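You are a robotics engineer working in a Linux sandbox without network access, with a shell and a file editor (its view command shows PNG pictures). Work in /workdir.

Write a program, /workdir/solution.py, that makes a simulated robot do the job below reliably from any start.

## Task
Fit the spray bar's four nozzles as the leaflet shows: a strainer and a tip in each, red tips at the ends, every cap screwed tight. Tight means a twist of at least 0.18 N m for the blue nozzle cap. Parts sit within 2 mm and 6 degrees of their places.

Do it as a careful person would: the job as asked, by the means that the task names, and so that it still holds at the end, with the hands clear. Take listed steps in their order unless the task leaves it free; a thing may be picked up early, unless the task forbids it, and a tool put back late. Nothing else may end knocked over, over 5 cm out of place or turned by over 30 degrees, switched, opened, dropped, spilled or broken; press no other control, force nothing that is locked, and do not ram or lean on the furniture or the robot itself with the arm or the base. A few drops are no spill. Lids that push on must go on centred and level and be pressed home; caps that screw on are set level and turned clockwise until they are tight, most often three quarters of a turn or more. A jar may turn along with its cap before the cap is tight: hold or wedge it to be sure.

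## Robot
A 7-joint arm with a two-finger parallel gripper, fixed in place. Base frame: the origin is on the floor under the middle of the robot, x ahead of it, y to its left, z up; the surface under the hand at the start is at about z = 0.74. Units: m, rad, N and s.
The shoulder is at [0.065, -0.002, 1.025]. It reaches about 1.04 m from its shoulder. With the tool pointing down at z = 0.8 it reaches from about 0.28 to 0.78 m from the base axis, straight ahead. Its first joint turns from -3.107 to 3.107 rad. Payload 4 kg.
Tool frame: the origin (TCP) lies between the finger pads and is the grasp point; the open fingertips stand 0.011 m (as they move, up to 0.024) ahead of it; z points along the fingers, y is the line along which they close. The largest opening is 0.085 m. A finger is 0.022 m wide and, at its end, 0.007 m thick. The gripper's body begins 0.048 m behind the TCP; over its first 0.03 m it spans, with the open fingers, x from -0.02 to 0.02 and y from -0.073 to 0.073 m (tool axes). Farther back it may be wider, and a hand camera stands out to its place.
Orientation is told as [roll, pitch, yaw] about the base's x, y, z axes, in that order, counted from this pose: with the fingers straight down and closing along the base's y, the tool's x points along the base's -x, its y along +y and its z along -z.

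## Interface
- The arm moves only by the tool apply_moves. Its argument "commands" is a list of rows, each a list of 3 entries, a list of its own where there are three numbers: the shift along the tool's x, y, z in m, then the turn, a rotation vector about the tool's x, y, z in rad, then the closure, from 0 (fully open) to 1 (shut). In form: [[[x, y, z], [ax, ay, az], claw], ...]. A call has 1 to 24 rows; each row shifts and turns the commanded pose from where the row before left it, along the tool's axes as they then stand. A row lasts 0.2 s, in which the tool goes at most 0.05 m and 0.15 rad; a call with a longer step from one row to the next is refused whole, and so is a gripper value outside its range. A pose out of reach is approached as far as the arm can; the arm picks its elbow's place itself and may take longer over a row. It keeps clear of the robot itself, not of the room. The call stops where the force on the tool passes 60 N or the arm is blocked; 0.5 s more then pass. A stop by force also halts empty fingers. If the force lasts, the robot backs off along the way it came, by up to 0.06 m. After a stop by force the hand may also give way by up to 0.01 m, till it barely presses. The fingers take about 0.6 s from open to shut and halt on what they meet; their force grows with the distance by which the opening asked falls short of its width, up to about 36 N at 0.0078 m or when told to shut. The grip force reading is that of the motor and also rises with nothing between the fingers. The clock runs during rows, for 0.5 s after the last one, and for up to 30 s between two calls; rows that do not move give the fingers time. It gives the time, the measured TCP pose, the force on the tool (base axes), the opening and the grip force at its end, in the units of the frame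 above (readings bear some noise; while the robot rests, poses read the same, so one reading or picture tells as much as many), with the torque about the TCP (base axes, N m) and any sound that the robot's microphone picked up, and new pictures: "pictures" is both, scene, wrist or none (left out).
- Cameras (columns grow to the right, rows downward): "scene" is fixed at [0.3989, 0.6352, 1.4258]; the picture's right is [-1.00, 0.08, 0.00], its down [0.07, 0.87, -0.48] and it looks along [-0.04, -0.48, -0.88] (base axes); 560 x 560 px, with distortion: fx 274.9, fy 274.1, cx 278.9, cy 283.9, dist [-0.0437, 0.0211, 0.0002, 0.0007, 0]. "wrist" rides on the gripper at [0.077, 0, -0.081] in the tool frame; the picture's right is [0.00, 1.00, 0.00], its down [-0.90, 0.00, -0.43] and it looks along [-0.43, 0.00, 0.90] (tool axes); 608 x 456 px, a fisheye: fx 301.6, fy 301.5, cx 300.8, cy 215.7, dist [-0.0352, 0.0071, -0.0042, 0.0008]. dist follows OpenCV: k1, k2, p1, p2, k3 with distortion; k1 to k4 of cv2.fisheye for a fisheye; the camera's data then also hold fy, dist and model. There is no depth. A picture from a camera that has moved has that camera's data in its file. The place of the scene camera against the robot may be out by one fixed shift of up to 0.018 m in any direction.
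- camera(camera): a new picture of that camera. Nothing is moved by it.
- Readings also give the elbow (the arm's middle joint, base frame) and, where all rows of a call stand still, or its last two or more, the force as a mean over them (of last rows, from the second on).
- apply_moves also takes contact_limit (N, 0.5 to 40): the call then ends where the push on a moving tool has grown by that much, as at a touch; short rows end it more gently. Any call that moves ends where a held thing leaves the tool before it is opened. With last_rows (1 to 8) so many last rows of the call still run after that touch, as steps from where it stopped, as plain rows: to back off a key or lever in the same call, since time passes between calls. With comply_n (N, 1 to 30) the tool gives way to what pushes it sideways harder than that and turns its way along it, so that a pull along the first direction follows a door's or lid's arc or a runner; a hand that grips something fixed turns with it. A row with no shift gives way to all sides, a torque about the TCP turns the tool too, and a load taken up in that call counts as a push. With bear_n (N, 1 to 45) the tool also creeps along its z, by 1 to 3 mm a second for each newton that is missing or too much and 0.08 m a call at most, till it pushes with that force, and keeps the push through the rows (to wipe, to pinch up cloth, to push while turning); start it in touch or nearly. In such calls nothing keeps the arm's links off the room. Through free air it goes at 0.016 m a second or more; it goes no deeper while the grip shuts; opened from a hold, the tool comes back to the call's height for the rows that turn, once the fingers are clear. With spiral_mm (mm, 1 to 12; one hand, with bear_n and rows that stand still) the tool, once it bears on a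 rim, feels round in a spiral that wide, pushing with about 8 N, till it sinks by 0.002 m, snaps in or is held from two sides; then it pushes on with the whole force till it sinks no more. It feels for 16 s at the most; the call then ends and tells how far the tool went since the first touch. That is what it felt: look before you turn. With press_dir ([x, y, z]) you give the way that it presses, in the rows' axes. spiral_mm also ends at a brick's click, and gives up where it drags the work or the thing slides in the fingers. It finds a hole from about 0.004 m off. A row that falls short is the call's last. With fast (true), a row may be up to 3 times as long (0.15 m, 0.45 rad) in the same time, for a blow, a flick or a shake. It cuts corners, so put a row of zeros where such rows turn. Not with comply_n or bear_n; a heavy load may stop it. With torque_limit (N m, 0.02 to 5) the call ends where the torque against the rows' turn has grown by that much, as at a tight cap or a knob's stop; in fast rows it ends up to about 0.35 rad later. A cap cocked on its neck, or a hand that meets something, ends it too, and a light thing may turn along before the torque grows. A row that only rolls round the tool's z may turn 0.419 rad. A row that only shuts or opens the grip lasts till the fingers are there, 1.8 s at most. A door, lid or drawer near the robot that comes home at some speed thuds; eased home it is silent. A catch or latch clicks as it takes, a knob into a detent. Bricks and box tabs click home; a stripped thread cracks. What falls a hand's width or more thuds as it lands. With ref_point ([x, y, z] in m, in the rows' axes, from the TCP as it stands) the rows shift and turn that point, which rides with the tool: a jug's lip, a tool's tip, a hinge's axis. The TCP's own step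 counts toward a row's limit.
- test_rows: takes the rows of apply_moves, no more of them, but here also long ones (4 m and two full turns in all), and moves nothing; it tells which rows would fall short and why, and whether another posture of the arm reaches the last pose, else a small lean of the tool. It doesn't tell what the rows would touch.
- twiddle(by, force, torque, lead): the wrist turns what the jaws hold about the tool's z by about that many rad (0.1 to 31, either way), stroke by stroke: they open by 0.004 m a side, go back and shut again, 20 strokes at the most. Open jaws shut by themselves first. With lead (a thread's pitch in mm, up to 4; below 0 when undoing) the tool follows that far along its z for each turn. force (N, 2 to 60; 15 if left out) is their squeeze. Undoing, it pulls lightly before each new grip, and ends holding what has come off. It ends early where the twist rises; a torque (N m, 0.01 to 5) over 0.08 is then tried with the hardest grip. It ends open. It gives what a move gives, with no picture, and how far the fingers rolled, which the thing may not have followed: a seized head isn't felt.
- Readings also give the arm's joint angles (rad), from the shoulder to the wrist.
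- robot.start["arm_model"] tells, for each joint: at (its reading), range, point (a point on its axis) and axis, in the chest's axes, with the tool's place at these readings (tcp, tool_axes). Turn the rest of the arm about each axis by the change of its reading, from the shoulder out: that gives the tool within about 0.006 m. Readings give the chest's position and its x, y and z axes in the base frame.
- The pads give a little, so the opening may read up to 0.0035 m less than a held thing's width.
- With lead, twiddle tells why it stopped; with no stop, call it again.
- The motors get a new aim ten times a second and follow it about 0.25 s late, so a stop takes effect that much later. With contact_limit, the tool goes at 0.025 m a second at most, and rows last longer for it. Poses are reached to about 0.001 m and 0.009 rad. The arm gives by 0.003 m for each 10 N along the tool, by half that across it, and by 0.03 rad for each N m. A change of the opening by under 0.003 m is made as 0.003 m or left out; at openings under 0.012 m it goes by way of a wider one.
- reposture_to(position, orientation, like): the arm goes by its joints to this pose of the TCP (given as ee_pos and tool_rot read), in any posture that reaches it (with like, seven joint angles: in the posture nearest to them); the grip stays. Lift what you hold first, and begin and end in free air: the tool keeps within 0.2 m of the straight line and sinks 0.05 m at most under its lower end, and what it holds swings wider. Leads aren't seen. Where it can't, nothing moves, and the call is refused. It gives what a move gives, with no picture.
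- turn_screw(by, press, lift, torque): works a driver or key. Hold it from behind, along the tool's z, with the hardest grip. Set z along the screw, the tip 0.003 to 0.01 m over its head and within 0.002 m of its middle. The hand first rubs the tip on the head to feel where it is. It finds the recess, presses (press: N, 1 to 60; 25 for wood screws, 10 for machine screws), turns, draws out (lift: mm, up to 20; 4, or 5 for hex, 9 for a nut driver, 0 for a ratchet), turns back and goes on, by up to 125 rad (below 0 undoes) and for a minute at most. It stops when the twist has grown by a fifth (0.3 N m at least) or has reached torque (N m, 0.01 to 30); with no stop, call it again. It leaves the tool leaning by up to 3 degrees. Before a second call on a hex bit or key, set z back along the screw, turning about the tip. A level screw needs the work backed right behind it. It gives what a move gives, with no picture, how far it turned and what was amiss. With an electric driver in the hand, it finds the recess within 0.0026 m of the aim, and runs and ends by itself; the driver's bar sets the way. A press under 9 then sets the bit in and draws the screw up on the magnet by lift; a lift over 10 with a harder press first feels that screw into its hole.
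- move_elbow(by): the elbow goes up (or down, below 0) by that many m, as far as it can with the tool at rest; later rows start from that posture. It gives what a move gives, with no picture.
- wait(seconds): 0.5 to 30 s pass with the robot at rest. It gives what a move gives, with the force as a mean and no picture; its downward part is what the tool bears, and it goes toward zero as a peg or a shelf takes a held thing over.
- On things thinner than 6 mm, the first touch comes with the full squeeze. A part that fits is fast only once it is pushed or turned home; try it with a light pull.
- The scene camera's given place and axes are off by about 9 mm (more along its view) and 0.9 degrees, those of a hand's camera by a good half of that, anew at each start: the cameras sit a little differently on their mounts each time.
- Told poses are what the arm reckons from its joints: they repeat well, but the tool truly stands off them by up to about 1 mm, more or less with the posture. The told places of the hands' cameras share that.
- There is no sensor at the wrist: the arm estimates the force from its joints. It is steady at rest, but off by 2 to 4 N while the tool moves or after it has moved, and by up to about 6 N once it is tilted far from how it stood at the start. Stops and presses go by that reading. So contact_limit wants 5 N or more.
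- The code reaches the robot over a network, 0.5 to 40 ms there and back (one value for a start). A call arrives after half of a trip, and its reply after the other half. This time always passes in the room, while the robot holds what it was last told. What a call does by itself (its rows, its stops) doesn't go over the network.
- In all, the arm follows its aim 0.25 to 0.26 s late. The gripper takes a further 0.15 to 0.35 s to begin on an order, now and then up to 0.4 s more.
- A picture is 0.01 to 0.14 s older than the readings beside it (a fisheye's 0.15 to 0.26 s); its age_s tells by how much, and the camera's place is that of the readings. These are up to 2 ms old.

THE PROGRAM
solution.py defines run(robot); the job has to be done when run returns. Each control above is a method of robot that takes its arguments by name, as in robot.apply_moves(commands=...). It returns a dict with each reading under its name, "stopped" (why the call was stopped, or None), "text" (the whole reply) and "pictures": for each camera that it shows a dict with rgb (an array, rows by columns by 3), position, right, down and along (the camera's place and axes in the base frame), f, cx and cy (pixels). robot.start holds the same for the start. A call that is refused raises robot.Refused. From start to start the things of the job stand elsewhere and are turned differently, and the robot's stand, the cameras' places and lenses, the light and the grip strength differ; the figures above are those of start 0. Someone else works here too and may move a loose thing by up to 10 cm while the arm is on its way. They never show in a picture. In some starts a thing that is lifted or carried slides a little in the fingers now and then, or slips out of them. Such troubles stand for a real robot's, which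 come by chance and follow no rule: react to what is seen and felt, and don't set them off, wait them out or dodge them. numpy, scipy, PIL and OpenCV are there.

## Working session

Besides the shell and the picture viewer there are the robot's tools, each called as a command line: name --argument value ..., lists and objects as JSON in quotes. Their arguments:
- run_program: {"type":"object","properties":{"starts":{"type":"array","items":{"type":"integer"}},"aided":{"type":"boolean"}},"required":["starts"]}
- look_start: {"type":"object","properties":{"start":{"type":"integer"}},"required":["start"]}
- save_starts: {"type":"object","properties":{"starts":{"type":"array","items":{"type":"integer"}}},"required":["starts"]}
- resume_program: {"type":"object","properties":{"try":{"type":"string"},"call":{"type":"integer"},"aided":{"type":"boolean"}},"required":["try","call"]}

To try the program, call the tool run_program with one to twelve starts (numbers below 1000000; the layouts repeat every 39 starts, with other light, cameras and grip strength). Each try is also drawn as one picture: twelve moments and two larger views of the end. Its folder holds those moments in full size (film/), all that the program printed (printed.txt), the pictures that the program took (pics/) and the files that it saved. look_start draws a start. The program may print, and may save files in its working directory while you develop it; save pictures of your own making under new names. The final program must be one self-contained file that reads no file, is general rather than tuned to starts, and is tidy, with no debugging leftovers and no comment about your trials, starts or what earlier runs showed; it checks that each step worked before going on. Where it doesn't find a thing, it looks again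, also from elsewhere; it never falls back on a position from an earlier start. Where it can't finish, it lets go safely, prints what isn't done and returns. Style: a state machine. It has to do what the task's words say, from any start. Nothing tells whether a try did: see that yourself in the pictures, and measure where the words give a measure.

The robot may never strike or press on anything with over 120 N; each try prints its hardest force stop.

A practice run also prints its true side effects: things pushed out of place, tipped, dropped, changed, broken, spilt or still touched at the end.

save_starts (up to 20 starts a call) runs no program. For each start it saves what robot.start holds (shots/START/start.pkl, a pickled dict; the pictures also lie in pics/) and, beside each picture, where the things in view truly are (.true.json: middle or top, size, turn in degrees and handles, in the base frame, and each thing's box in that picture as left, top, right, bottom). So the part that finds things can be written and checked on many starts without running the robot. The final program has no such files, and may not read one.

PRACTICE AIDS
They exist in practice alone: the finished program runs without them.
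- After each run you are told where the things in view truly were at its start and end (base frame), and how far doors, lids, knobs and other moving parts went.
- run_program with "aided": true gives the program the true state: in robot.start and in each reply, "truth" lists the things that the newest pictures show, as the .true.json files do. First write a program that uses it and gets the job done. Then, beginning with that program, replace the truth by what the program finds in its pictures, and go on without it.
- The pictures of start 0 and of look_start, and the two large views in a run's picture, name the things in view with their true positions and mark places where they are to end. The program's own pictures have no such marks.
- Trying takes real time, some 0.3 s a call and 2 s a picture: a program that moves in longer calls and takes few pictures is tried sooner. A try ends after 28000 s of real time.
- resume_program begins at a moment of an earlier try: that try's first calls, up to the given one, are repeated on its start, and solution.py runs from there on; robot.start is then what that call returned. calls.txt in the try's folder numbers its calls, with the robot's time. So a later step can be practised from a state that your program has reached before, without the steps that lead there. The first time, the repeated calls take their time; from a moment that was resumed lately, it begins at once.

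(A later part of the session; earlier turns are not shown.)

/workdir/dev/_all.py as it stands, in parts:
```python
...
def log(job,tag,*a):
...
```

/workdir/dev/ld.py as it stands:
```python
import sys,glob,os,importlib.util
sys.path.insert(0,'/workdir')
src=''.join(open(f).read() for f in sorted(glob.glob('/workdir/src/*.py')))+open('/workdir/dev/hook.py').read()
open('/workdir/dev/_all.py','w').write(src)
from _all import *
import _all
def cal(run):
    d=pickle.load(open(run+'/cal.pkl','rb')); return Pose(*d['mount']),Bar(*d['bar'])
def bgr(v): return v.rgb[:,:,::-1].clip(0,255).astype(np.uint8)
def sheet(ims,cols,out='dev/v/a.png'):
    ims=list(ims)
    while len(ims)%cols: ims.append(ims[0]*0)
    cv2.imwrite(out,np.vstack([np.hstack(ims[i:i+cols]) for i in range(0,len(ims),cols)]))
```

run_program --starts '[7,10,11,12,15,16,18,19,20,21,22,23]' --aided true

```text
start 7: the program ran to its end; ended at 1149 s after 486 calls; force stops 0; side effects: none; picture: runs/015_start7/film.png
truly, at the start (base frame, m): grey spray bar middle [0.404, 0.407, 0.786], turned -46.0 degrees; nozzle strainer middle [0.125, 0.589, 0.761], turned -7.0 degrees; red spray tip middle [0.221, 0.412, 0.757], turned -10.0 degrees; nozzle strainer middle [0.198, 0.656, 0.761], turned -39.0 degrees; yellow spray tip middle [0.328, 0.277, 0.757], turned -2.0 degrees; nozzle strainer middle [0.179, 0.532, 0.761], turned -46.0 degrees; yellow spray tip middle [0.357, 0.229, 0.754], turned -169.0 degrees; nozzle strainer middle [0.258, 0.57, 0.761], turned 19.0 degrees; red spray tip middle [0.219, 0.339, 0.757], turned -148.0 degrees; blue nozzle cap middle [0.555, 0.157, 0.755], turned -133.0 degrees; blue nozzle cap middle [0.589, 0.109, 0.755], turned 32.0 degrees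; blue nozzle cap middle [0.625, 0.311, 0.755], turned 33.0 degrees; blue nozzle cap middle [0.62, 0.163, 0.755], turned -145.0 degrees; spray bar kit board middle [0.363, 0.37, 0.749], turned -46.0 degrees
truly, at the end (base frame, m): grey spray bar middle [0.404, 0.407, 0.786], turned -46.0 degrees; red spray tip middle [0.309, 0.505, 0.835], turned -56.0 degrees; yellow spray tip middle [0.372, 0.44, 0.835], turned 6.0 degrees; yellow spray tip middle [0.434, 0.376, 0.835], turned -123.0 degrees; red spray tip middle [0.497, 0.312, 0.835], turned -150.0 degrees; blue nozzle cap middle [0.309, 0.505, 0.826], turned -95.0 degrees; blue nozzle cap middle [0.497, 0.311, 0.826], turned 41.0 degrees; blue nozzle cap middle [0.434, 0.376, 0.826], turned 49.0 degrees; blue nozzle cap middle [0.372, 0.441, 0.826], turned -120.0 degrees; spray bar kit board middle [0.363, 0.37, 0.749], turned -46.0 degrees; spray bar leaflet middle [0.587, 0.561, 0.873], turned -44.0 degrees
All four nozzles are fitted and their caps are tight.

start 10: the program ran to its end; ended at 1353 s after 576 calls; force stops 0; side effects: none; picture: runs/015_start10/film.png
truly, at the start (base frame, m): grey spray bar middle [0.496, 0.327, 0.786], turned -47.0 degrees; nozzle strainer middle [0.216, 0.523, 0.761], turned -73.0 degrees; red spray tip middle [0.263, 0.379, 0.757], turned -8.0 degrees; nozzle strainer middle [0.214, 0.631, 0.755], turned -162.0 degrees; yellow spray tip middle [0.379, 0.213, 0.757], turned -176.0 degrees; nozzle strainer middle [0.274, 0.457, 0.761], turned -47.0 degrees; yellow spray tip middle [0.463, 0.221, 0.757], turned 21.0 degrees; nozzle strainer middle [0.321, 0.502, 0.761], turned -47.0 degrees; red spray tip middle [0.34, 0.341, 0.757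], turned -149.0 degrees; blue nozzle cap middle [0.603, 0.101, 0.755], turned -47.0 degrees; blue nozzle cap middle [0.647, 0.053, 0.755], turned -47.0 degrees; blue nozzle cap middle [0.654, 0.149, 0.755], turned -47.0 degrees; blue nozzle cap middle [0.75, 0.185, 0.755], turned 78.0 degrees; spray bar kit board middle [0.455, 0.291, 0.749], turned -47.0 degrees; spray bar leaflet middle [0.581, 0.597, 0.873], turned -38.0 degrees
truly, at the end (base frame, m): grey spray bar middle [0.496, 0.327, 0.786], turned -47.0 degrees; red spray tip middle [0.586, 0.229, 0.835], turned -47.0 degrees; yellow spray tip middle [0.465, 0.362, 0.835], turned -169.0 degrees; yellow spray tip middle [0.526, 0.295, 0.835], turned 117.0 degrees; red spray tip middle [0.404, 0.428, 0.835], turned 152.0 degrees; blue nozzle cap middle [0.526, 0.295, 0.826], turned -44.0 degrees; blue nozzle cap middle [0.587, 0.229, 0.826], turned -37.0 degrees; blue nozzle cap middle [0.404, 0.428, 0.826], turned 22.0 degrees; blue nozzle cap middle [0.465, 0.361, 0.826], turned 93.0 degrees; spray bar kit board middle [0.455, 0.291, 0.749], turned -47.0 degrees; spray bar leaflet middle [0.581, 0.597, 0.873], turned -38.0 degrees
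All four nozzles are fitted and their caps are tight.

start 11: the program ran to its end; ended at 1135 s after 455 calls; force stops 0; side effects: none; picture: runs/015_start11/film.png
truly, at the start (base frame, m): grey spray bar middle [0.465, 0.364, 0.786], turned -44.0 degrees; nozzle strainer middle [0.171, 0.558, 0.761], turned -134.0 degrees; red spray tip middle [0.209, 0.35, 0.757], turned -127.0 degrees; nozzle strainer middle [0.18, 0.603, 0.755], turned -22.0 degrees; yellow spray tip middle [0.399, 0.223, 0.757], turned -35.0 degrees; nozzle strainer middle [0.237, 0.483, 0.761], turned -44.0 degrees; yellow spray tip middle [0.347, 0.163, 0.751], turned -179.0 degrees; nozzle strainer middle [0.309, 0.515, 0.761], turned -119.0 degrees; red spray tip middle [0.373, 0.337, 0.754], turned -28.0 degrees; blue nozzle cap middle [0.546, 0.184, 0.755], turned -141.0 degrees; blue nozzle cap middle [0.631, 0.098, 0.755], turned -44.0 degrees; blue nozzle cap middle [0.624, 0.199, 0.755], turned 142.0 degrees; blue nozzle cap middle [0.68, 0.148, 0.755], turned -44.0 degrees; spray bar kit board middle [0.426, 0.326, 0.749], turned -44.0 degrees; spray bar leaflet middle [0.623, 0.55, 0.873], turned -42.0 degrees
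truly, at the end (base frame, m): grey spray bar middle [0.465, 0.364, 0.786], turned -44.0 degrees; red spray tip middle [0.368, 0.46, 0.835], turned -137.0 degrees; yellow spray tip middle [0.433, 0.397, 0.835], turned -37.0 degrees; yellow spray tip middle [0.496, 0.333, 0.835], turned 169.0 degrees; red spray tip middle [0.561, 0.27, 0.835], turned -61.0 degrees; blue nozzle cap middle [0.496, 0.334, 0.826], turned -146.0 degrees; blue nozzle cap middle [0.368, 0.46, 0.826], turned -21.0 degrees; blue nozzle cap middle [0.561, 0.271, 0.826], turned 179.0 degrees; blue nozzle cap middle [0.432, 0.397, 0.826], turned -17.0 degrees; spray bar kit board middle [0.426, 0.326, 0.749], turned -44.0 degrees; spray bar leaflet middle [0.623, 0.55, 0.873], turned -42.0 degrees
All four nozzles are fitted and their caps are tight.

start 12: the program ran to its end; ended at 1063 s after 428 calls; force stops 0; side effects: none; picture: runs/015_start12/film.png
truly, at the start (base frame, m): grey spray bar middle [0.545, 0.249, 0.786], turned -45.0 degrees; nozzle strainer middle [0.239, 0.436, 0.761], turned 79.0 degrees; red spray tip middle [0.343, 0.266, 0.757], turned -96.0 degrees; nozzle strainer middle [0.35, 0.496, 0.761], turned 170.0 degrees; yellow spray tip middle [0.453, 0.126, 0.757], turned -91.0 degrees; nozzle strainer middle [0.347, 0.326, 0.761], turned 79.0 degrees; yellow spray tip middle [0.492, 0.089, 0.757], turned -82.0 degrees; nozzle strainer middle [0.364, 0.417, 0.761], turned -45.0 degrees; red spray tip middle [0.395, 0.146, 0.757], turned -91.0 degrees; blue nozzle cap middle [0.632, 0.037, 0.755], turned 8.0 degrees; blue nozzle cap middle [0.682, -0.038, 0.755], turned 22.0 degrees; blue nozzle cap middle [0.72, 0.064, 0.755],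 turned 1.0 degrees; blue nozzle cap middle [0.809, 0.073, 0.755], turned -75.0 degrees; spray bar kit board middle [0.504, 0.211, 0.749], turned -45.0 degrees; spray bar leaflet middle [0.719, 0.407, 0.873], turned -38.0 degrees
truly, at the end (base frame, m): grey spray bar middle [0.545, 0.249, 0.786], turned -45.0 degrees; red spray tip middle [0.639, 0.154, 0.835], turned -92.0 degrees; blue nozzle cap middle [0.449, 0.346, 0.826], turned 38.0 degrees; blue nozzle cap middle [0.512, 0.282, 0.826], turned 38.0 degrees; blue nozzle cap middle [0.639, 0.154, 0.826], turned 8.0 degrees; blue nozzle cap middle [0.575, 0.218, 0.826], turned -64.0 degrees; spray bar kit board middle [0.504, 0.211, 0.749], turned -45.0 degrees; spray bar leaflet middle [0.719, 0.407, 0.873], turned -38.0 degrees
All four nozzles are fitted and their caps are tight.

start 15: the program ran to its end; ended at 1189 s after 477 calls; force stops 0; side effects: none; picture: runs/015_start15/film.png
truly, at the start (base frame, m): grey spray bar middle [0.56, 0.332, 0.786], turned -45.0 degrees; nozzle strainer middle [0.221, 0.5, 0.755], turned -60.0 degrees; red spray tip middle [0.392, 0.342, 0.757], turned 98.0 degrees; nozzle strainer middle [0.396, 0.605, 0.761], turned 16.0 degrees; yellow spray tip middle [0.439, 0.169, 0.757], turned 179.0 degrees; nozzle strainer middle [0.367, 0.404, 0.761], turned -34.0 degrees; yellow spray tip middle [0.515, 0.11, 0.757], turned 132.0 degrees; nozzle strainer middle [0.378, 0.499, 0.761], turned -45.0 degrees; red spray tip middle [0.425, 0.236, 0.757], turned -145.0 degrees; blue nozzle cap middle [0.648, 0.12, 0.755], turned 29.0 degrees; blue nozzle cap middle [0.757, 0.03, 0.754], turned -148.0 degrees; blue nozzle cap middle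 [0.725, 0.159, 0.755], turned -45.0 degrees; blue nozzle cap middle [0.8, 0.159, 0.755], turned 178.0 degrees; spray bar kit board middle [0.52, 0.294, 0.749], turned -45.0 degrees
truly, at the end (base frame, m): grey spray bar middle [0.559, 0.331, 0.786], turned -45.0 degrees; red spray tip middle [0.463, 0.428, 0.835], turned 129.0 degrees; yellow spray tip middle [0.527, 0.364, 0.835], turned -162.0 degrees; yellow spray tip middle [0.589, 0.301, 0.835], turned 144.0 degrees; red spray tip middle [0.654, 0.236, 0.835], turned -155.0 degrees; blue nozzle cap middle [0.463, 0.428, 0.826], turned 48.0 degrees; blue nozzle cap middle [0.654, 0.237, 0.826], turned 60.0 degrees; blue nozzle cap middle [0.527, 0.364, 0.826], turned -2.0 degrees; blue nozzle cap middle [0.59, 0.301, 0.826], turned 179.0 degrees; spray bar kit board middle [0.52, 0.294, 0.749], turned -45.0 degrees; spray bar leaflet middle [0.683, 0.558, 0.873], turned -38.0 degrees
All four nozzles are fitted and their caps are tight.

start 16: the program ran to its end; ended at 1159 s after 473 calls; force stops 0; side effects: none; picture: runs/015_start16/film.png
truly, at the start (base frame, m): grey spray bar middle [0.571, 0.316, 0.786], turned -45.0 degrees; nozzle strainer middle [0.262, 0.467, 0.761], turned -168.0 degrees; red spray tip middle [0.341, 0.287, 0.757], turned -107.0 degrees; nozzle strainer middle [0.233, 0.512, 0.755], turned -29.0 degrees; yellow spray tip middle [0.498, 0.141, 0.757], turned 18.0 degrees; nozzle strainer middle [0.396, 0.37, 0.761], turned 138.0 degrees; yellow spray tip middle [0.551, 0.133, 0.757], turned 176.0 degrees; nozzle strainer middle [0.389, 0.482, 0.761], turned -45.0 degrees; red spray tip middle [0.404, 0.259, 0.757], turned -146.0 degrees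; blue nozzle cap middle [0.688, 0.094, 0.755], turned -45.0 degrees; blue nozzle cap middle [0.719, 0.026, 0.755], turned 154.0 degrees; blue nozzle cap middle [0.789, 0.223, 0.755], turned 31.0 degrees; blue nozzle cap middle [0.794, 0.156, 0.755], turned -133.0 degrees
truly, at the end (base frame, m): grey spray bar middle [0.571, 0.316, 0.786], turned -45.0 degrees; red spray tip middle [0.475, 0.413, 0.835], turned -111.0 degrees; yellow spray tip middle [0.539, 0.349, 0.835], turned 57.0 degrees; yellow spray tip middle [0.602, 0.285, 0.835], turned 126.0 degrees; red spray tip middle [0.666, 0.221, 0.835], turned 123.0 degrees; blue nozzle cap middle [0.666, 0.221, 0.826], turned -50.0 degrees; blue nozzle cap middle [0.475, 0.412, 0.826], turned -174.0 degrees; blue nozzle cap middle [0.538, 0.348, 0.826], turned 26.0 degrees; blue nozzle cap middle [0.602, 0.285, 0.826], turned -132.0 degrees; spray bar kit board middle [0.532, 0.278, 0.749], turned -45.0 degrees; spray bar leaflet middle [0.702, 0.558, 0.873], turned -53.0 degrees
All four nozzles are fitted and their caps are tight.

start 18: the program ran to its end; ended at 1205 s after 586 calls; force stops 0; side effects: none; picture: runs/015_start18/film.png
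truly, at the start (base frame, m): grey spray bar middle [0.454, 0.367, 0.786], turned -45.0 degrees; nozzle strainer middle [0.192, 0.583, 0.761], turned -62.0 degrees; red spray tip middle [0.24, 0.342, 0.757], turned 35.0 degrees; nozzle strainer middle [0.295, 0.646, 0.761], turned 39.0 degrees; nozzle strainer middle [0.226, 0.488, 0.761], turned -45.0 degrees; yellow spray tip middle [0.489, 0.19, 0.757], turned 50.0 degrees; nozzle strainer middle [0.272, 0.534, 0.761], turned -45.0 degrees; red spray tip middle [0.327, 0.248, 0.757], turned -171.0 degrees; blue nozzle cap middle [0.605, 0.153, 0.755], turned 46.0 degrees; blue nozzle cap middle [0.627, 0.084, 0.755], turned -128.0 degrees; blue nozzle cap middle [0.69, 0.262, 0.755], turned 60.0 degrees; blue nozzle cap middle [0.662, 0.184, 0.755], turned -2.0 degrees; spray bar kit board middle [0.414, 0.329, 0.749], turned -45.0 degrees; spray bar leaflet middle [0.578, 0.595, 0.873], turned -39.0 degrees
truly, at the end (base frame, m): grey spray bar middle [0.454, 0.367, 0.786], turned -45.0 degrees; red spray tip middle [0.357, 0.464, 0.835], turned 28.0 degrees; nozzle strainer middle [0.548, 0.272, 0.814], turned 8.0 degrees; yellow spray tip middle [0.421, 0.4, 0.835], turned 137.0 degrees; yellow spray tip middle [0.484, 0.336, 0.835], turned 172.0 degrees; red spray tip middle [0.549, 0.272, 0.835], turned -174.0 degrees; blue nozzle cap middle [0.484, 0.336, 0.826], turned 59.0 degrees; blue nozzle cap middle [0.357, 0.463, 0.826], turned -98.0 degrees; blue nozzle cap middle [0.69, 0.262, 0.755], turned 60.0 degrees; blue nozzle cap middle [0.421, 0.4, 0.826], turned 17.0 degrees; beige work t-shirt middle [0.169, 0.927, 0.781], its own corners (two of the hem, then the upper outer ends) [[0.042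, 0.861, 0.742], [0.156, 0.94, 0.741], [0.162, 0.812, 0.743], [0.064, 0.933, 0.741]], the middle of its top edge [0.274, 1.019, 0.749], 13% lying open
Not done: cap on nozzle 4

start 19: the program ran to its end; ended at 1265 s after 512 calls; force stops 0; side effects: none; picture: runs/015_start19/film.png
truly, at the start (base frame, m): grey spray bar middle [0.595, 0.296, 0.786], turned -45.0 degrees; nozzle strainer middle [0.311, 0.471, 0.761], turned 69.0 degrees; red spray tip middle [0.371, 0.231, 0.757], turned 172.0 degrees; nozzle strainer middle [0.392, 0.53, 0.761], turned -107.0 degrees; yellow spray tip middle [0.497, 0.094, 0.751], turned 108.0 degrees; nozzle strainer middle [0.375, 0.376, 0.761], turned -98.0 degrees; yellow spray tip middle [0.585, 0.115, 0.757], turned 112.0 degrees; nozzle strainer middle [0.418, 0.436, 0.761], turned 155.0 degrees; red spray tip middle [0.457, 0.149, 0.757], turned 174.0 degrees; blue nozzle cap middle [0.677, 0.084, 0.755], turned 14.0 degrees; blue nozzle cap middle [0.765, 0.0, 0.755], turned -128.0 degrees; blue nozzle cap middle [0.762, 0.153, 0.755], turned 129.0 degrees; blue nozzle cap middle [0.851, 0.073, 0.755], turned 52.0 degrees; spray bar kit board middle [0.555, 0.258, 0.749], turned -45.0 degrees
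truly, at the end (base frame, m): grey spray bar middle [0.594, 0.295, 0.786], turned -45.0 degrees; red spray tip middle [0.689, 0.2, 0.835], turned 89.0 degrees; yellow spray tip middle [0.625, 0.265, 0.835], turned 139.0 degrees; yellow spray tip middle [0.562, 0.329, 0.835], turned 172.0 degrees; red spray tip middle [0.498, 0.392, 0.835], turned -160.0 degrees; blue nozzle cap middle [0.625, 0.264, 0.826], turned 17.0 degrees; blue nozzle cap middle [0.499, 0.392, 0.826], turned -100.0 degrees; blue nozzle cap middle [0.562, 0.328, 0.826], turned 156.0 degrees; blue nozzle cap middle [0.688, 0.2, 0.826], turned 59.0 degrees; spray bar kit board middle [0.555, 0.258, 0.749], turned -45.0 degrees; spray bar leaflet middle [0.777, 0.494, 0.873], turned -52.0 degrees
All four nozzles are fitted and their caps are tight.

start 20: the program ran to its end; ended at 1185 s after 483 calls; force stops 0; side effects: none; picture: runs/015_start20/film.png
truly, at the start (base frame, m): grey spray bar middle [0.454, 0.437, 0.786], turned -45.0 degrees; nozzle strainer middle [0.187, 0.598, 0.761], turned -45.0 degrees; red spray tip middle [0.279, 0.36, 0.757], turned -58.0 degrees; nozzle strainer middle [0.175, 0.644, 0.761], turned 37.0 degrees; yellow spray tip middle [0.373, 0.285, 0.757], turned -91.0 degrees; nozzle strainer middle [0.242, 0.502, 0.761], turned 64.0 degrees; yellow spray tip middle [0.414, 0.19, 0.757], turned -129.0 degrees; nozzle strainer middle [0.272, 0.605, 0.761], turned -45.0 degrees; red spray tip middle [0.308, 0.32, 0.757], turned -16.0 degrees; blue nozzle cap middle [0.584, 0.206, 0.755], turned 67.0 degrees; blue nozzle cap middle [0.668, 0.151, 0.754], turned 113.0 degrees; blue nozzle cap middle [0.673, 0.349, 0.755], turned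 84.0 degrees; blue nozzle cap middle [0.753, 0.228, 0.753], turned -90.0 degrees
truly, at the end (base frame, m): grey spray bar middle [0.454, 0.438, 0.786], turned -45.0 degrees; red spray tip middle [0.547, 0.343, 0.835], turned 10.0 degrees; yellow spray tip middle [0.485, 0.407, 0.835], turned -81.0 degrees; yellow spray tip middle [0.421, 0.471, 0.835], turned -112.0 degrees; red spray tip middle [0.358, 0.534, 0.835], turned -5.0 degrees; blue nozzle cap middle [0.357, 0.534, 0.826], turned 95.0 degrees; blue nozzle cap middle [0.421, 0.47, 0.826], turned -67.0 degrees; blue nozzle cap middle [0.484, 0.407, 0.826], turned 80.0 degrees; blue nozzle cap middle [0.548, 0.343, 0.826], turned 73.0 degrees; spray bar kit board middle [0.414, 0.4, 0.749], turned -45.0 degrees; spray bar leaflet middle [0.599, 0.666, 0.873], turned -49.0 degrees
All four nozzles are fitted and their caps are tight.

start 21: the program ran to its end; ended at 1083 s after 426 calls; force stops 0; side effects: none; picture: runs/015_start21/film.png
truly, at the start (base frame, m): grey spray bar middle [0.431, 0.443, 0.786], turned -44.0 degrees; nozzle strainer middle [0.141, 0.609, 0.761], turned -69.0 degrees; red spray tip middle [0.212, 0.475, 0.757], turned 149.0 degrees; nozzle strainer middle [0.207, 0.644, 0.761], turned -44.0 degrees; yellow spray tip middle [0.312, 0.337, 0.757], turned -141.0 degrees; nozzle strainer middle [0.201, 0.559, 0.761], turned -44.0 degrees; yellow spray tip middle [0.353, 0.296, 0.757], turned -56.0 degrees; nozzle strainer middle [0.246, 0.606, 0.761], turned -44.0 degrees; red spray tip middle [0.238, 0.363, 0.757], turned 29.0 degrees; blue nozzle cap middle [0.525, 0.223, 0.755], turned 38.0 degrees; blue nozzle cap middle [0.571, 0.171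, 0.755], turned -13.0 degrees; blue nozzle cap middle [0.629, 0.37, 0.755], turned -56.0 degrees; blue nozzle cap middle [0.647, 0.228, 0.755], turned -44.0 degrees; spray bar kit board middle [0.392, 0.404, 0.749], turned -44.0 degrees
truly, at the end (base frame, m): grey spray bar middle [0.431, 0.443, 0.786], turned -44.0 degrees; red spray tip middle [0.333, 0.537, 0.835], turned 147.0 degrees; yellow spray tip middle [0.461, 0.412, 0.835], turned -150.0 degrees; yellow spray tip middle [0.397, 0.474, 0.835], turned -52.0 degrees; red spray tip middle [0.526, 0.349, 0.835], turned 3.0 degrees; blue nozzle cap middle [0.332, 0.537, 0.826], turned 57.0 degrees; blue nozzle cap middle [0.527, 0.35, 0.826], turned -4.0 degrees; blue nozzle cap middle [0.397, 0.475, 0.826], turned -31.0 degrees; blue nozzle cap middle [0.462, 0.412, 0.826], turned -27.0 degrees; spray bar kit board middle [0.392, 0.404, 0.749], turned -44.0 degrees; spray bar leaflet middle [0.633, 0.634, 0.873], turned -52.0 degrees
All four nozzles are fitted and their caps are tight.

start 22: the program ran to its end; ended at 1236 s after 512 calls; force stops 0; side effects: none; picture: runs/015_start22/film.png
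truly, at the start (base frame, m): grey spray bar middle [0.453, 0.367, 0.786], turned -45.0 degrees; nozzle strainer middle [0.167, 0.595, 0.755], turned 30.0 degrees; red spray tip middle [0.266, 0.323, 0.757], turned -49.0 degrees; nozzle strainer middle [0.276, 0.634, 0.761], turned 168.0 degrees; yellow spray tip middle [0.389, 0.262, 0.759], turned -45.0 degrees; nozzle strainer middle [0.188, 0.494, 0.761], turned -90.0 degrees; yellow spray tip middle [0.377, 0.221, 0.757], turned -161.0 degrees; nozzle strainer middle [0.272, 0.534, 0.761], turned -45.0 degrees; red spray tip middle [0.333, 0.247, 0.757], turned -131.0 degrees; blue nozzle cap middle [0.602, 0.116, 0.755], turned -46.0 degrees; blue nozzle cap middle [0.674, 0.082, 0.753], turned 71.0 degrees; blue nozzle cap middle [0.639, 0.205, 0.755], turned 87.0 degrees; blue nozzle cap middle [0.731, 0.203, 0.755], turned -140.0 degrees; spray bar kit board middle [0.414, 0.329, 0.749], turned -45.0 degrees
truly, at the end (base frame, m): grey spray bar middle [0.453, 0.366, 0.786], turned -45.0 degrees; red spray tip middle [0.548, 0.272, 0.835], turned 134.0 degrees; yellow spray tip middle [0.484, 0.336, 0.835], turned 2.0 degrees; yellow spray tip middle [0.42, 0.399, 0.835], turned -147.0 degrees; red spray tip middle [0.357, 0.463, 0.835], turned -112.0 degrees; blue nozzle cap middle [0.357, 0.463, 0.826], turned -15.0 degrees; blue nozzle cap middle [0.42, 0.399, 0.826], turned -115.0 degrees; blue nozzle cap middle [0.548, 0.272, 0.826], turned 105.0 degrees; blue nozzle cap middle [0.484, 0.336, 0.826], turned -135.0 degrees; spray bar kit board middle [0.414, 0.329, 0.749], turned -45.0 degrees; spray bar leaflet middle [0.628, 0.571, 0.873], turned -60.0 degrees
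All four nozzles are fitted and their caps are tight.

start 23: the program ran to its end; ended at 1202 s after 500 calls; force stops 0; side effects: none; picture: runs/015_start23/film.png
truly, at the start (base frame, m): grey spray bar middle [0.479, 0.342, 0.786], turned -45.0 degrees; nozzle strainer middle [0.213, 0.502, 0.761], turned -45.0 degrees; red spray tip middle [0.28, 0.331, 0.757], turned -119.0 degrees; nozzle strainer middle [0.276, 0.586, 0.761], turned -156.0 degrees; yellow spray tip middle [0.412, 0.175, 0.757], turned -54.0 degrees; nozzle strainer middle [0.321, 0.406, 0.761], turned -102.0 degrees; yellow spray tip middle [0.443, 0.103, 0.757], turned -33.0 degrees; nozzle strainer middle [0.298, 0.509, 0.761], turned -45.0 degrees; red spray tip middle [0.325, 0.195, 0.751], turned 90.0 degrees; blue nozzle cap middle [0.595, 0.12, 0.755], turned -45.0 degrees; blue nozzle cap middle [0.641, 0.073, 0.755], turned -45.0 degrees; blue nozzle cap middle [0.673, 0.264, 0.755], turned -51.0 degrees; blue nozzle cap middle [0.719, 0.165, 0.755], turned -90.0 degrees; spray bar kit board middle [0.439, 0.304, 0.749], turned -45.0 degrees
truly, at the end (base frame, m): grey spray bar middle [0.479, 0.342, 0.786], turned -45.0 degrees; red spray tip middle [0.384, 0.439, 0.835], turned -116.0 degrees; yellow spray tip middle [0.446, 0.375, 0.835], turned 34.0 degrees; yellow spray tip middle [0.509, 0.311, 0.835], turned -14.0 degrees; red spray tip middle [0.574, 0.247, 0.835], turned -180.0 degrees; blue nozzle cap middle [0.573, 0.247, 0.826], turned -50.0 degrees; blue nozzle cap middle [0.383, 0.439, 0.826], turned -5.0 degrees; blue nozzle cap middle [0.51, 0.311, 0.826], turned -51.0 degrees; blue nozzle cap middle [0.446, 0.375, 0.826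], turned -75.0 degrees; spray bar kit board middle [0.439, 0.304, 0.749], turned -45.0 degrees; spray bar leaflet middle [0.662, 0.53, 0.873], turned -43.0 degrees
All four nozzles are fitted and their caps are tight.
```

```bash
cd /workdir; cat > dev/sum.sh <<'E'
#!/bin/sh
for f in runs/$1_start*/log.txt; do echo "$(echo $f | cut -d/ -f2): carried $(grep -c carried $f) grips $(grep -c gripped $f) spirals $(grep -c spiralled $f) $(grep -E "Setback|anew|UNWIND|SOUND|ASKEW" $f | sed 's/Setback: //; s/the arm was stopped: stopped in row [0-9]*: //; s/.*ASKEW.*/ASKEW/' | cut -c1-34 | sort | uniq -c | tr -s ' ' | tr '\n' ';')"; done
E
chmod +x dev/sum.sh; dev/sum.sh 015; awk '/cap3/{f=1} f' runs/015_start18/log.txt | grep -v "^   elbow" | head -24 | cut -c1-210; grep loose runs/015_start18/log.txt | sed 's/np.float64//g' | cut -c1-700
```

```text
015_start10: carried 13 grips 17 spirals 3  3 ASKEW; 1 the held thing left the tool; the ; 1 the strainer is not where it was;
015_start11: carried 12 grips 13 spirals 1 
015_start12: carried 11 grips 12 spirals 1 
015_start15: carried 11 grips 13 spirals 2  1 the held thing left the tool; the ;
015_start16: carried 12 grips 13 spirals 0  1 the red tip is not where it was;
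015_start18: carried 11 grips 11 spirals 2  4 no cap is to be seen that the hand;
015_start19: carried 14 grips 15 spirals 4  1 ASKEW; 1 the cap is not where it was; 1 the held thing left the tool; the ;
015_start20: carried 13 grips 14 spirals 2 
015_start21: carried 11 grips 12 spirals 1 
015_start22: carried 15 grips 16 spirals 4  1 ASKEW; 1 the held thing left the tool; the ;
015_start23: carried 12 grips 14 spirals 4  1 The cap does not go in and is take; 1 the held thing left the tool; the ;
015_start7: carried 12 grips 14 spirals 2  1 ASKEW;
== 957s c419 v84 cap3 search
== 957s c419 v84 cap3 inspect
   measured cap foot [689.69 262.4  746.1 ] tilt 0.0 az -0 sc 0.96 [true-est [ 0.31 -0.4  -0.5 ] T0]
   grasp None
== 969s c425 v86 cap3 search
Setback: no cap is to be seen that the hand can take
== 1017s c458 v97 cap3 recover
== 1020s c461 v97 cap3 search
== 1020s c461 v97 cap3 inspect
   measured cap foot [689.63 262.08 746.31] tilt 0.0 az -0 sc 0.92 [true-est [ 0.37 -0.08 -0.71] T0]
   grasp None
== 1031s c467 v99 cap3 search
Setback: no cap is to be seen that the hand can take
== 1080s c500 v110 cap3 recover
== 1082s c503 v110 cap3 search
== 1082s c503 v110 cap3 inspect
   measured cap foot [689.71 262.34 745.61] tilt 0.0 az -180 sc 0.92 [true-est [ 0.29 -0.34 -0.01] T0]
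   grasp None
== 1093s c509 v112 cap3 search
Setback: no cap is to be seen that the hand can take
== 1141s c542 v123 cap3 recover
== 1144s c545 v123 cap3 search
== 1144s c545 v123 cap3 inspect
   measured cap foot [689.66 262.26 746.16] tilt 0.0 az -0 sc 0.93 [true-est [ 0.34 -0.26 -0.56] T0]
   loose [('cap', [691.0, 265.0], (0.96)), ('red tip', [328.0, 250.0], (0.96)), ('yellow tip', [491.0, 189.0], (0.97)), ('cap', [630.0, 82.0], (0.97)), ('cap', [608.0, 152.0], (0.97)), ('cap', [666.0, 183.0], (0.96)), ('strainer', [228.0, 488.0], (0.96)), ('strainer', [273.0, 534.0], (0.96)), ('strainer', [191.0, 585.0], (0.97)), ('strainer', [486.0, 635.0], (0.53)), ('strainer', [455.0, 638.0], (0.72)), ('strainer', [295.0, 646.0], (0.96)), ('red tip', [241.0, 340.0], (0.97)), ('yellow tip', [443.0, 241.0], (0.97))]
```

```bash
cd /workdir; wc -l src/*.py; ls runs | tail -15; cat dev/t_fix.py; cat dev/build.sh; cat dev/sum.sh
```

```text
  115 src/10_geometry.py
  185 src/20_shapes.py
  145 src/30_view.py
  126 src/40_bar.py
  119 src/42_parts.py
  241 src/45_plan.py
  111 src/50_arm.py
  471 src/60_job.py
 1513 total
014_start7
014_start8
014_start9
015_start10
015_start11
015_start12
015_start15
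015_start16
015_start18
015_start19
015_start20
015_start21
015_start22
015_start23
015_start7
import sys,time,re; sys.path.insert(0,'dev')
from ld import *
def V(run,n): return load(glob.glob(f'runs/{run}/v{n:03d}_*.pkl')[0])
def barof(run):
    l=[l for l in open(f'runs/{run}/printed.txt') if l.startswith('   bar')][0]; m=re.match(r'   bar \[(.*?)\] (\S+)',l)
    return Bar(np.array(m.group(1).split(),float)*MM,float(m.group(2))*DEG)
def desc(part,g,sur):
    if g is None: return 'None'
    return 'twist %.0f lean %.0f h %.1f shift %.1f spare %.0f room %.1f w %.1f askew %.0f land %s'%(wrap(g.side-bearing(part.middle))/DEG,g.lean/DEG,g.height*1e3,g.shift*1e3,g.spare*1e3,1e3*g.room(part,sur.obstacles(part.middle,part.lowest)),g.width*1e3,wrap(g.side-bearing(part.axis))/DEG,g.landing and show(part.into(g.pose(part)).out_of(g.landing)))
if __name__=='__main__':
  for run,n,part in (('013_start9',39,Part(STRAINER,np.array([332.1,520.41,752.88])*MM,heading(-80*DEG,83*DEG))),('013_start24',34,Part(STRAINER,np.array([97.77,474.75,753.04])*MM,heading(-125*DEG,83*DEG)))):
    bar=barof(run); reach=Reach(pickle.load(open(f'shots/{run.split("start")[1]}/start.pkl','rb'))); fixed=np.vstack([bar_points(bar),tall_things(V(run,2),bar)])
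    sur=Surround(part,[V(run,n),V(run,n+1)],[],bar,fixed)
    for plan in (plan_righting,plan_moving):
        t=time.time(); g=plan(part,sur,reach,lambda g:0); print(run,plan.__name__,desc(part,g,sur),'%.1fs'%(time.time()-t))
  for run,n,held in (('013_start9',17,Part(STRAINER,np.array([-.19,0,48.62])*MM,-Z)),('013_start13',56,Part(YELLOW_TIP,np.array([-.3,0,37])*MM,-Z))):
    mark=sight_held(held,V(run,n-1)); view=V(run,n); now=sight_held(held,view); t=time.time()
    guesses = [held.shifted(np.array([x, 0, z]) * MM) for x in (-6, 0, 6) for z in range(-36, 13, 6)]
    best=max([sight_held(g,view) for g in guesses],key=lambda p:p.score); print(show(mark),'|',show(now),'|',show(best),time.time()-t)
#!/bin/sh
cd /workdir; cat src/*.py dev/hook.py $1 > solution.py; python -c "import solution"
#!/bin/sh
for f in runs/$1_start*/log.txt; do echo "$(echo $f | cut -d/ -f2): carried $(grep -c carried $f) grips $(grep -c gripped $f) spirals $(grep -c spiralled $f) $(grep -E "Setback|anew|UNWIND|SOUND|ASKEW" $f | sed 's/Setback: //; s/the arm was stopped: stopped in row [0-9]*: //; s/.*ASKEW.*/ASKEW/' | cut -c1-34 | sort | uniq -c | tr -s ' ' | tr '\n' ';')"; done
```

```bash
cd /workdir; cat src/45_plan.py
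```

```text
# ---------------------------------------------------------------- planning

class Reach:
    """Which tool poses the arm takes with its elbow up and some play left in each joint."""

    def __init__(self, start):
        model = start["arm_model"]
        chest = Pose(np.array(start["chest position"]), np.array(start["chest axes"]).T)
        self.shoulder, elbow, wrist = chest.out(np.array(model["point"]))[1:6:2]
        self.upper, self.fore = norm(elbow - self.shoulder), norm(wrist - elbow)
        self.hand = norm(chest.out(np.array(model["tcp"])) - wrist)
        self.elbow_limit, self.wrist_limit = model["range"][3][1], model["range"][5][1]

    def allows(self, pose):
        span = pose.pos - self.hand * pose.rot[:, 2] - self.shoulder
        bend = np.arccos(np.clip((span @ span - self.upper ** 2 - self.fore ** 2) / (2 * self.upper * self.fore), -1, 1))
        dip = np.arctan2(self.upper * np.sin(bend), self.fore + self.upper * np.cos(bend))
        forearm = turn(bearing(span) * Z) @ turn((angle_between(span, Z) + dip) * Y)
        camera, _, fingers = pose.rot.T @ forearm
        forearm_roll = bearing(fingers)
        hand_roll = bearing(-swing(fingers, Z) @ camera) - forearm_roll
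        return (0.5 < bend < self.elbow_limit - 0.06 and norm(flat(span)) > 0.15
                and abs(forearm_roll) < 1.5 and abs(hand_roll) < 3.0 and abs(pose.twist) < 2.4
                and 0.3 < angle_between(fingers, Z) < self.wrist_limit - 0.12)

    def allows_from_above(self, pose):
        return self.allows(pose) and self.allows(Pose(at_height(pose.pos, max(pose.pos[2], TRAVEL_Z)), pose.rot))


def tall_things(view, bar):
    """Points on the large things, such as the leaflet, that stand behind the bar."""
    cell = 6 * MM
    plan = Plan(view, at_height(bar.frame.pos, BENCH_Z), 0.6, cell)
    behind = plan.valid & (bar.frame.into(plan.points)[..., 1] > 60 * MM) & ~is_green(plan.rgb)
    warmth = (plan.rgb[..., 0] - plan.rgb[..., 2]) / (plan.rgb.sum(axis=2) + 30)
    paper = behind & (warmth > np.percentile(warmth[behind], 15) + 0.025)
    paper = cv2.morphologyEx(cv2.morphologyEx(paper.astype(np.uint8), cv2.MORPH_CLOSE, disc(3)), cv2.MORPH_OPEN, disc(4))
    height = np.minimum(3.5 * cell * cv2.distanceTransform(paper | ~plan.valid, cv2.DIST_L2, 3), 0.27)
    return (plan.points + height[..., None] * Z)[paper > 0]


def clearance(obstacles, pose, opening):
    """How far the hand stays from these points."""
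    local = pose.into(obstacles)
    local = local[(np.abs(local[:, :2]) < 0.13).all(axis=1) & (local[:, 2] < 50 * MM)]
    boxes = hand_boxes(opening)
    return box_distance(local[:, None], boxes[:, 0], boxes[:, 1]).min(initial=25 * MM)


def lowest_of_hand(pose, opening):
    boxes = hand_boxes(opening)
    return pose.pos[2] + np.minimum(boxes[:, 0] * pose.rot[2], boxes[:, 1] * pose.rot[2]).sum(axis=1).min()


def bar_points(bar):
    steps = np.arange(-0.2, 0.2, 4 * MM)
    points = bar.frame.out(steps[:, None, None] * X + steps[None, :, None] * Y).reshape(-1, 3)
    points[:, 2] = bar.height(points)
    return points[points[:, 2] > 0]


class Surround:
    """What stands around a loose part, and where the board near it is bare."""
    CELL = 2 * MM

    def __init__(self, part, views, others, bar, fixed):
        plans = [Plan(view, at_height(part.middle, BOARD_Z), 0.4, self.CELL) for view in views]
        points = plans[0].points
        green = np.any([is_green(plan.rgb) & plan.valid for plan in plans], axis=0).astype(np.uint8)
        board = np.zeros_like(green)
        wide = cv2.findNonZero(cv2.morphologyEx(green, cv2.MORPH_OPEN, disc(8)))
        if wide is not None:
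            cv2.fillConvexPoly(board, cv2.convexHull(wide), 1)
        fittings = cv2.erode(board, disc(3)) > cv2.dilate(green, disc(1))
        points[..., 2] = bar.board_z + np.select([fittings, board > 0], [8 * MM, 0], BENCH_Z - BOARD_Z)
        along = np.clip((points - part.foot) @ part.axis, 0, part.kind.shape.length)
        own = norm(flat(points - part.foot - along[..., None] * part.axis)) < part.kind.shape.radius + 3 * MM
        points[own, 2] = np.minimum(points[own, 2], bar.board_z)
        for other in others:
            shape = other.kind.shape
            if norm(flat(other.middle - part.middle)) > 12 * MM:
                near = norm(flat(points - other.middle)) < max(shape.radius, 0.42 * shape.length) + 2 * MM
                points[near, 2] = bar.board_z + shape.length + 2 * MM
        self.points, self.fixed, self.bar, self.centre = points, fixed, bar, part.middle
        self.bare = self.CELL * cv2.distanceTransform((green | own) & board, cv2.DIST_L2, 3)

    def obstacles(self, centre, floor):
        """The points over a floor that matter near a place: all close by, fewer farther off."""
        fine, coarse = self.points.reshape(-1, 3), self.points[::3, ::3].reshape(-1, 3)
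        points = np.vstack([fine[norm(flat(fine - centre)) < 35 * MM], coarse, self.fixed])
        return points[(points[:, 2] > floor + 2.5 * MM) & (norm(flat(points - centre)) < 0.3)]

    @cached_property
    def bare_spots(self):
        """Places on the board with room all round; first those that are roomy, near,
        within easy reach and well back from the bench's front edge."""
        spots = []
        points, bare = self.points[::5, ::5].reshape(-1, 3), self.bare[::5, ::5].ravel()
        points, bare = points[bare > 24 * MM], bare[bare > 24 * MM]
        cost = (0.5 * norm(points - self.centre) - 6 * np.minimum(bare, 45 * MM)
                + 2 * np.maximum(np.abs(norm(flat(points)) - 0.5) - 0.1, 0)
                + 3 * np.maximum(-0.1 - self.bar.frame.into(points)[:, 1], 0))
        for point in points[np.argsort(cost)]:
            if len(spots) < 20 and all(norm(point - spot) > 35 * MM for spot in spots):
                spots.append(point)
        return spots


@dataclass
class Grasp:
    """A way to hold a part; with a landing, the pose in which it is to be set down again."""
    side: float
    lean: float
    height: float           # of the pinched place on the part
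    width: float
    shift: float = 0.0      # of the pads along their width
    spare: float = 14 * MM  # by which the fingers are opened wider than the part
    landing: Pose = None
    askew: bool = False     # whether the part may turn between the fingers as they shut

    DEPTH = 4.5 * MM        # by which the fingertips pass the pinched place

    @property
    def opening(self):
        return self.width + self.spare

    def pose(self, part):
        rot = tool_rot(self.side, self.lean)
        return Pose(part.at(self.height) + rot @ [self.shift, 0, self.DEPTH - fingertip_reach(self.width)], rot)

    def room(self, part, obstacles):
        """The hand's clearance; below zero if it would touch the floor or a wider section of the part."""
        pose, rims = self.pose(part), part.rims
        wider = rims[np.abs(pose.into(rims)[:, 1]) > self.width / 2 + 0.8 * MM]
        lowest = lowest_of_hand(pose, part.kind.width if self.askew else self.width)
        if lowest < part.lowest + 0.8 * MM or clearance(wider, pose, self.width) < 1.2 * MM:
            return -1.0
        return min(clearance(obstacles, pose, self.opening),
                   clearance(obstacles, pose, self.width + self.spare / 3) + 2 * MM)


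SIDES = np.arange(0, 360, 15) * DEG
SHIFTS = np.array([-6.5, -3.5, 0, 3.5, 6.5]) * MM
SPARES = (14 * MM, 8 * MM)


def plan_grasp(part, surround, reach, shunned):
    """The roomiest grasp from which a part can be fitted, with the hand as nearly along it as may be."""
    kind, obstacles = part.kind, surround.obstacles(part.middle, part.lowest)
    if part.tilt > kind.ready:
        return None
    if part.stands:
        ways = [(side, 0.0) for side in SIDES]
    else:
        ways = [(bearing(part.axis), -part.tilt), (bearing(-part.axis), part.tilt)]
    best, merit = None, -np.inf
    for lean, spare, (side, along) in product(np.array([0, 12, -12, 22, -22, 32, 42]) * DEG, SPARES, ways):
        grasp = Grasp(side, along + lean, kind.pinch, kind.width, 8 * MM * np.sin(lean), spare)
        pose = grasp.pose(part)
        cost = 0.2 * MM * abs(lean) / DEG + 0.4 * MM * abs(pose.twist) + 4 * MM * (spare < 10 * MM) + shunned(grasp)
        if 9 * MM - cost > merit and reach.allows_from_above(pose):
            room = grasp.room(part, obstacles)
            if room > 0 and min(room, 9 * MM) - cost > merit:
                best, merit = grasp, min(room, 9 * MM) - cost
    return best


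def plan_landing(part, grasp, lean, surround, reach, suits):
    """A pose with this lean in which the hand can set a part down on the bare board, within easy
    reach and not pointing back at the robot; `suits` has the last word on the part as it would lie."""
    held, floor = part.into(grasp.pose(part)), surround.bar.board_z
    for spot in surround.bare_spots:
        outward = unit(flat(spot))
        if not all(reach.allows_from_above(Pose(spot + step * outward, tool_rot(bearing(spot))))
                   for step in (-40 * MM, 40 * MM)):
            continue
        for twist in np.array([90, -90, 70, -70, 110, -110, 45, -45, 0, 130, -130]) * DEG:
            rot = tool_rot(bearing(spot) + twist, lean)
            carried = held.out_of(Pose(np.zeros(3), rot))
            pose = Pose(at_height(spot - carried.middle, floor - carried.lowest), rot)
            if (carried.axis @ outward > -0.25 and reach.allows_from_above(pose)
                    and clearance(surround.obstacles(spot, floor), pose, grasp.opening) > 7 * MM
                    and suits(held.out_of(pose))):
                return pose
    return None


def first_that_works(options, part, surround, reach, suits=lambda landed: True):
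    """Of (cost, grasp, lean for landing), the cheapest with ample room, else the cheapest with any."""
    obstacles = surround.obstacles(part.middle, part.lowest)
    fallback, misses = None, Counter()
    for _, grasp, lean in sorted(options, key=lambda option: option[0]):
        pose, landing = grasp.pose(part), Pose(np.zeros(3), tool_rot(0, lean))
        if (misses[round(lean / (5 * DEG))] > 2 or not reach.allows_from_above(pose)
                or lowest_of_hand(landing, grasp.width) < part.into(pose).out_of(landing).lowest + 0.3 * MM):
            continue
        room = grasp.room(part, obstacles)
        if room > (3 * MM if fallback else 0.3 * MM):
            landing = plan_landing(part, grasp, lean, surround, reach, suits)
            if landing is None:
                misses[round(lean / (5 * DEG))] += 1
            elif room > 3 * MM:
                return replace(grasp, landing=landing)
            else:
                fallback = replace(grasp, landing=landing)
    return fallback


def plan_righting(part, surround, reach, shunned):
    """A grasp and a landing that leave a part nearer to standing."""
    kind, options = part.kind, []
    aims = [tilt for tilt in kind.releases if tilt < part.tilt - kind.plumb]
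    azimuths = [bearing(part.axis)] if np.sin(part.tilt) > np.sin(kind.plumb) else SIDES[:12:3]
    for aim, azimuth, way, (height, width), lean, shift, spare in product(
            aims, azimuths, (1, -1), kind.holds, np.arange(-35, 51, 5) * DEG, SHIFTS, SPARES):
        grasp = Grasp(azimuth + (way < 0) * np.pi, lean, height, width, shift, spare)
        new_lean = lean + way * (part.tilt - aim)
        if -42 * DEG < new_lean < 68 * DEG:
            cost = 4 * aim + abs(lean) + new_lean ** 2 + 20 * abs(shift) + 0.5 * (spare < 10 * MM) + 200 * shunned(grasp)
            options.append((cost, grasp, new_lean))
    return first_that_works(options, part, surround, reach)


def plan_moving(part, surround, reach, shunned):
    """Any grasp at all by which a part that is hemmed in can be carried to where it can be taken properly."""
    def suits(landed):
        return next(patience, None) is None or any(plan(landed, surround, reach, lambda grasp: 0)
                                                   for plan in (plan_grasp, plan_righting))

    kind, options, patience = part.kind, [], iter(range(25))
    for side, share in product(SIDES, (0.3, 0.5, 0.7, 0.9)):
        height = share * kind.shape.length
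        width = 2 * np.abs((part.rims - part.at(height)) @ tool_rot(side)[:, 1]).max()
        for lean, shift, spare in product(np.array([0, 15, -15, 30, -30, 45]) * DEG, SHIFTS[::2], (10 * MM, 5 * MM)):
            grasp = Grasp(side, lean, height, width, shift, spare, askew=True)
            cost = (abs(lean) + 20 * abs(shift) + 0.5 * (spare < 10 * MM) + 200 * shunned(grasp)
                    + 40 * width + 60 * abs(height - kind.waist))
            options.append((cost, grasp, lean))
    return first_that_works(options, part, surround, reach, suits)
```

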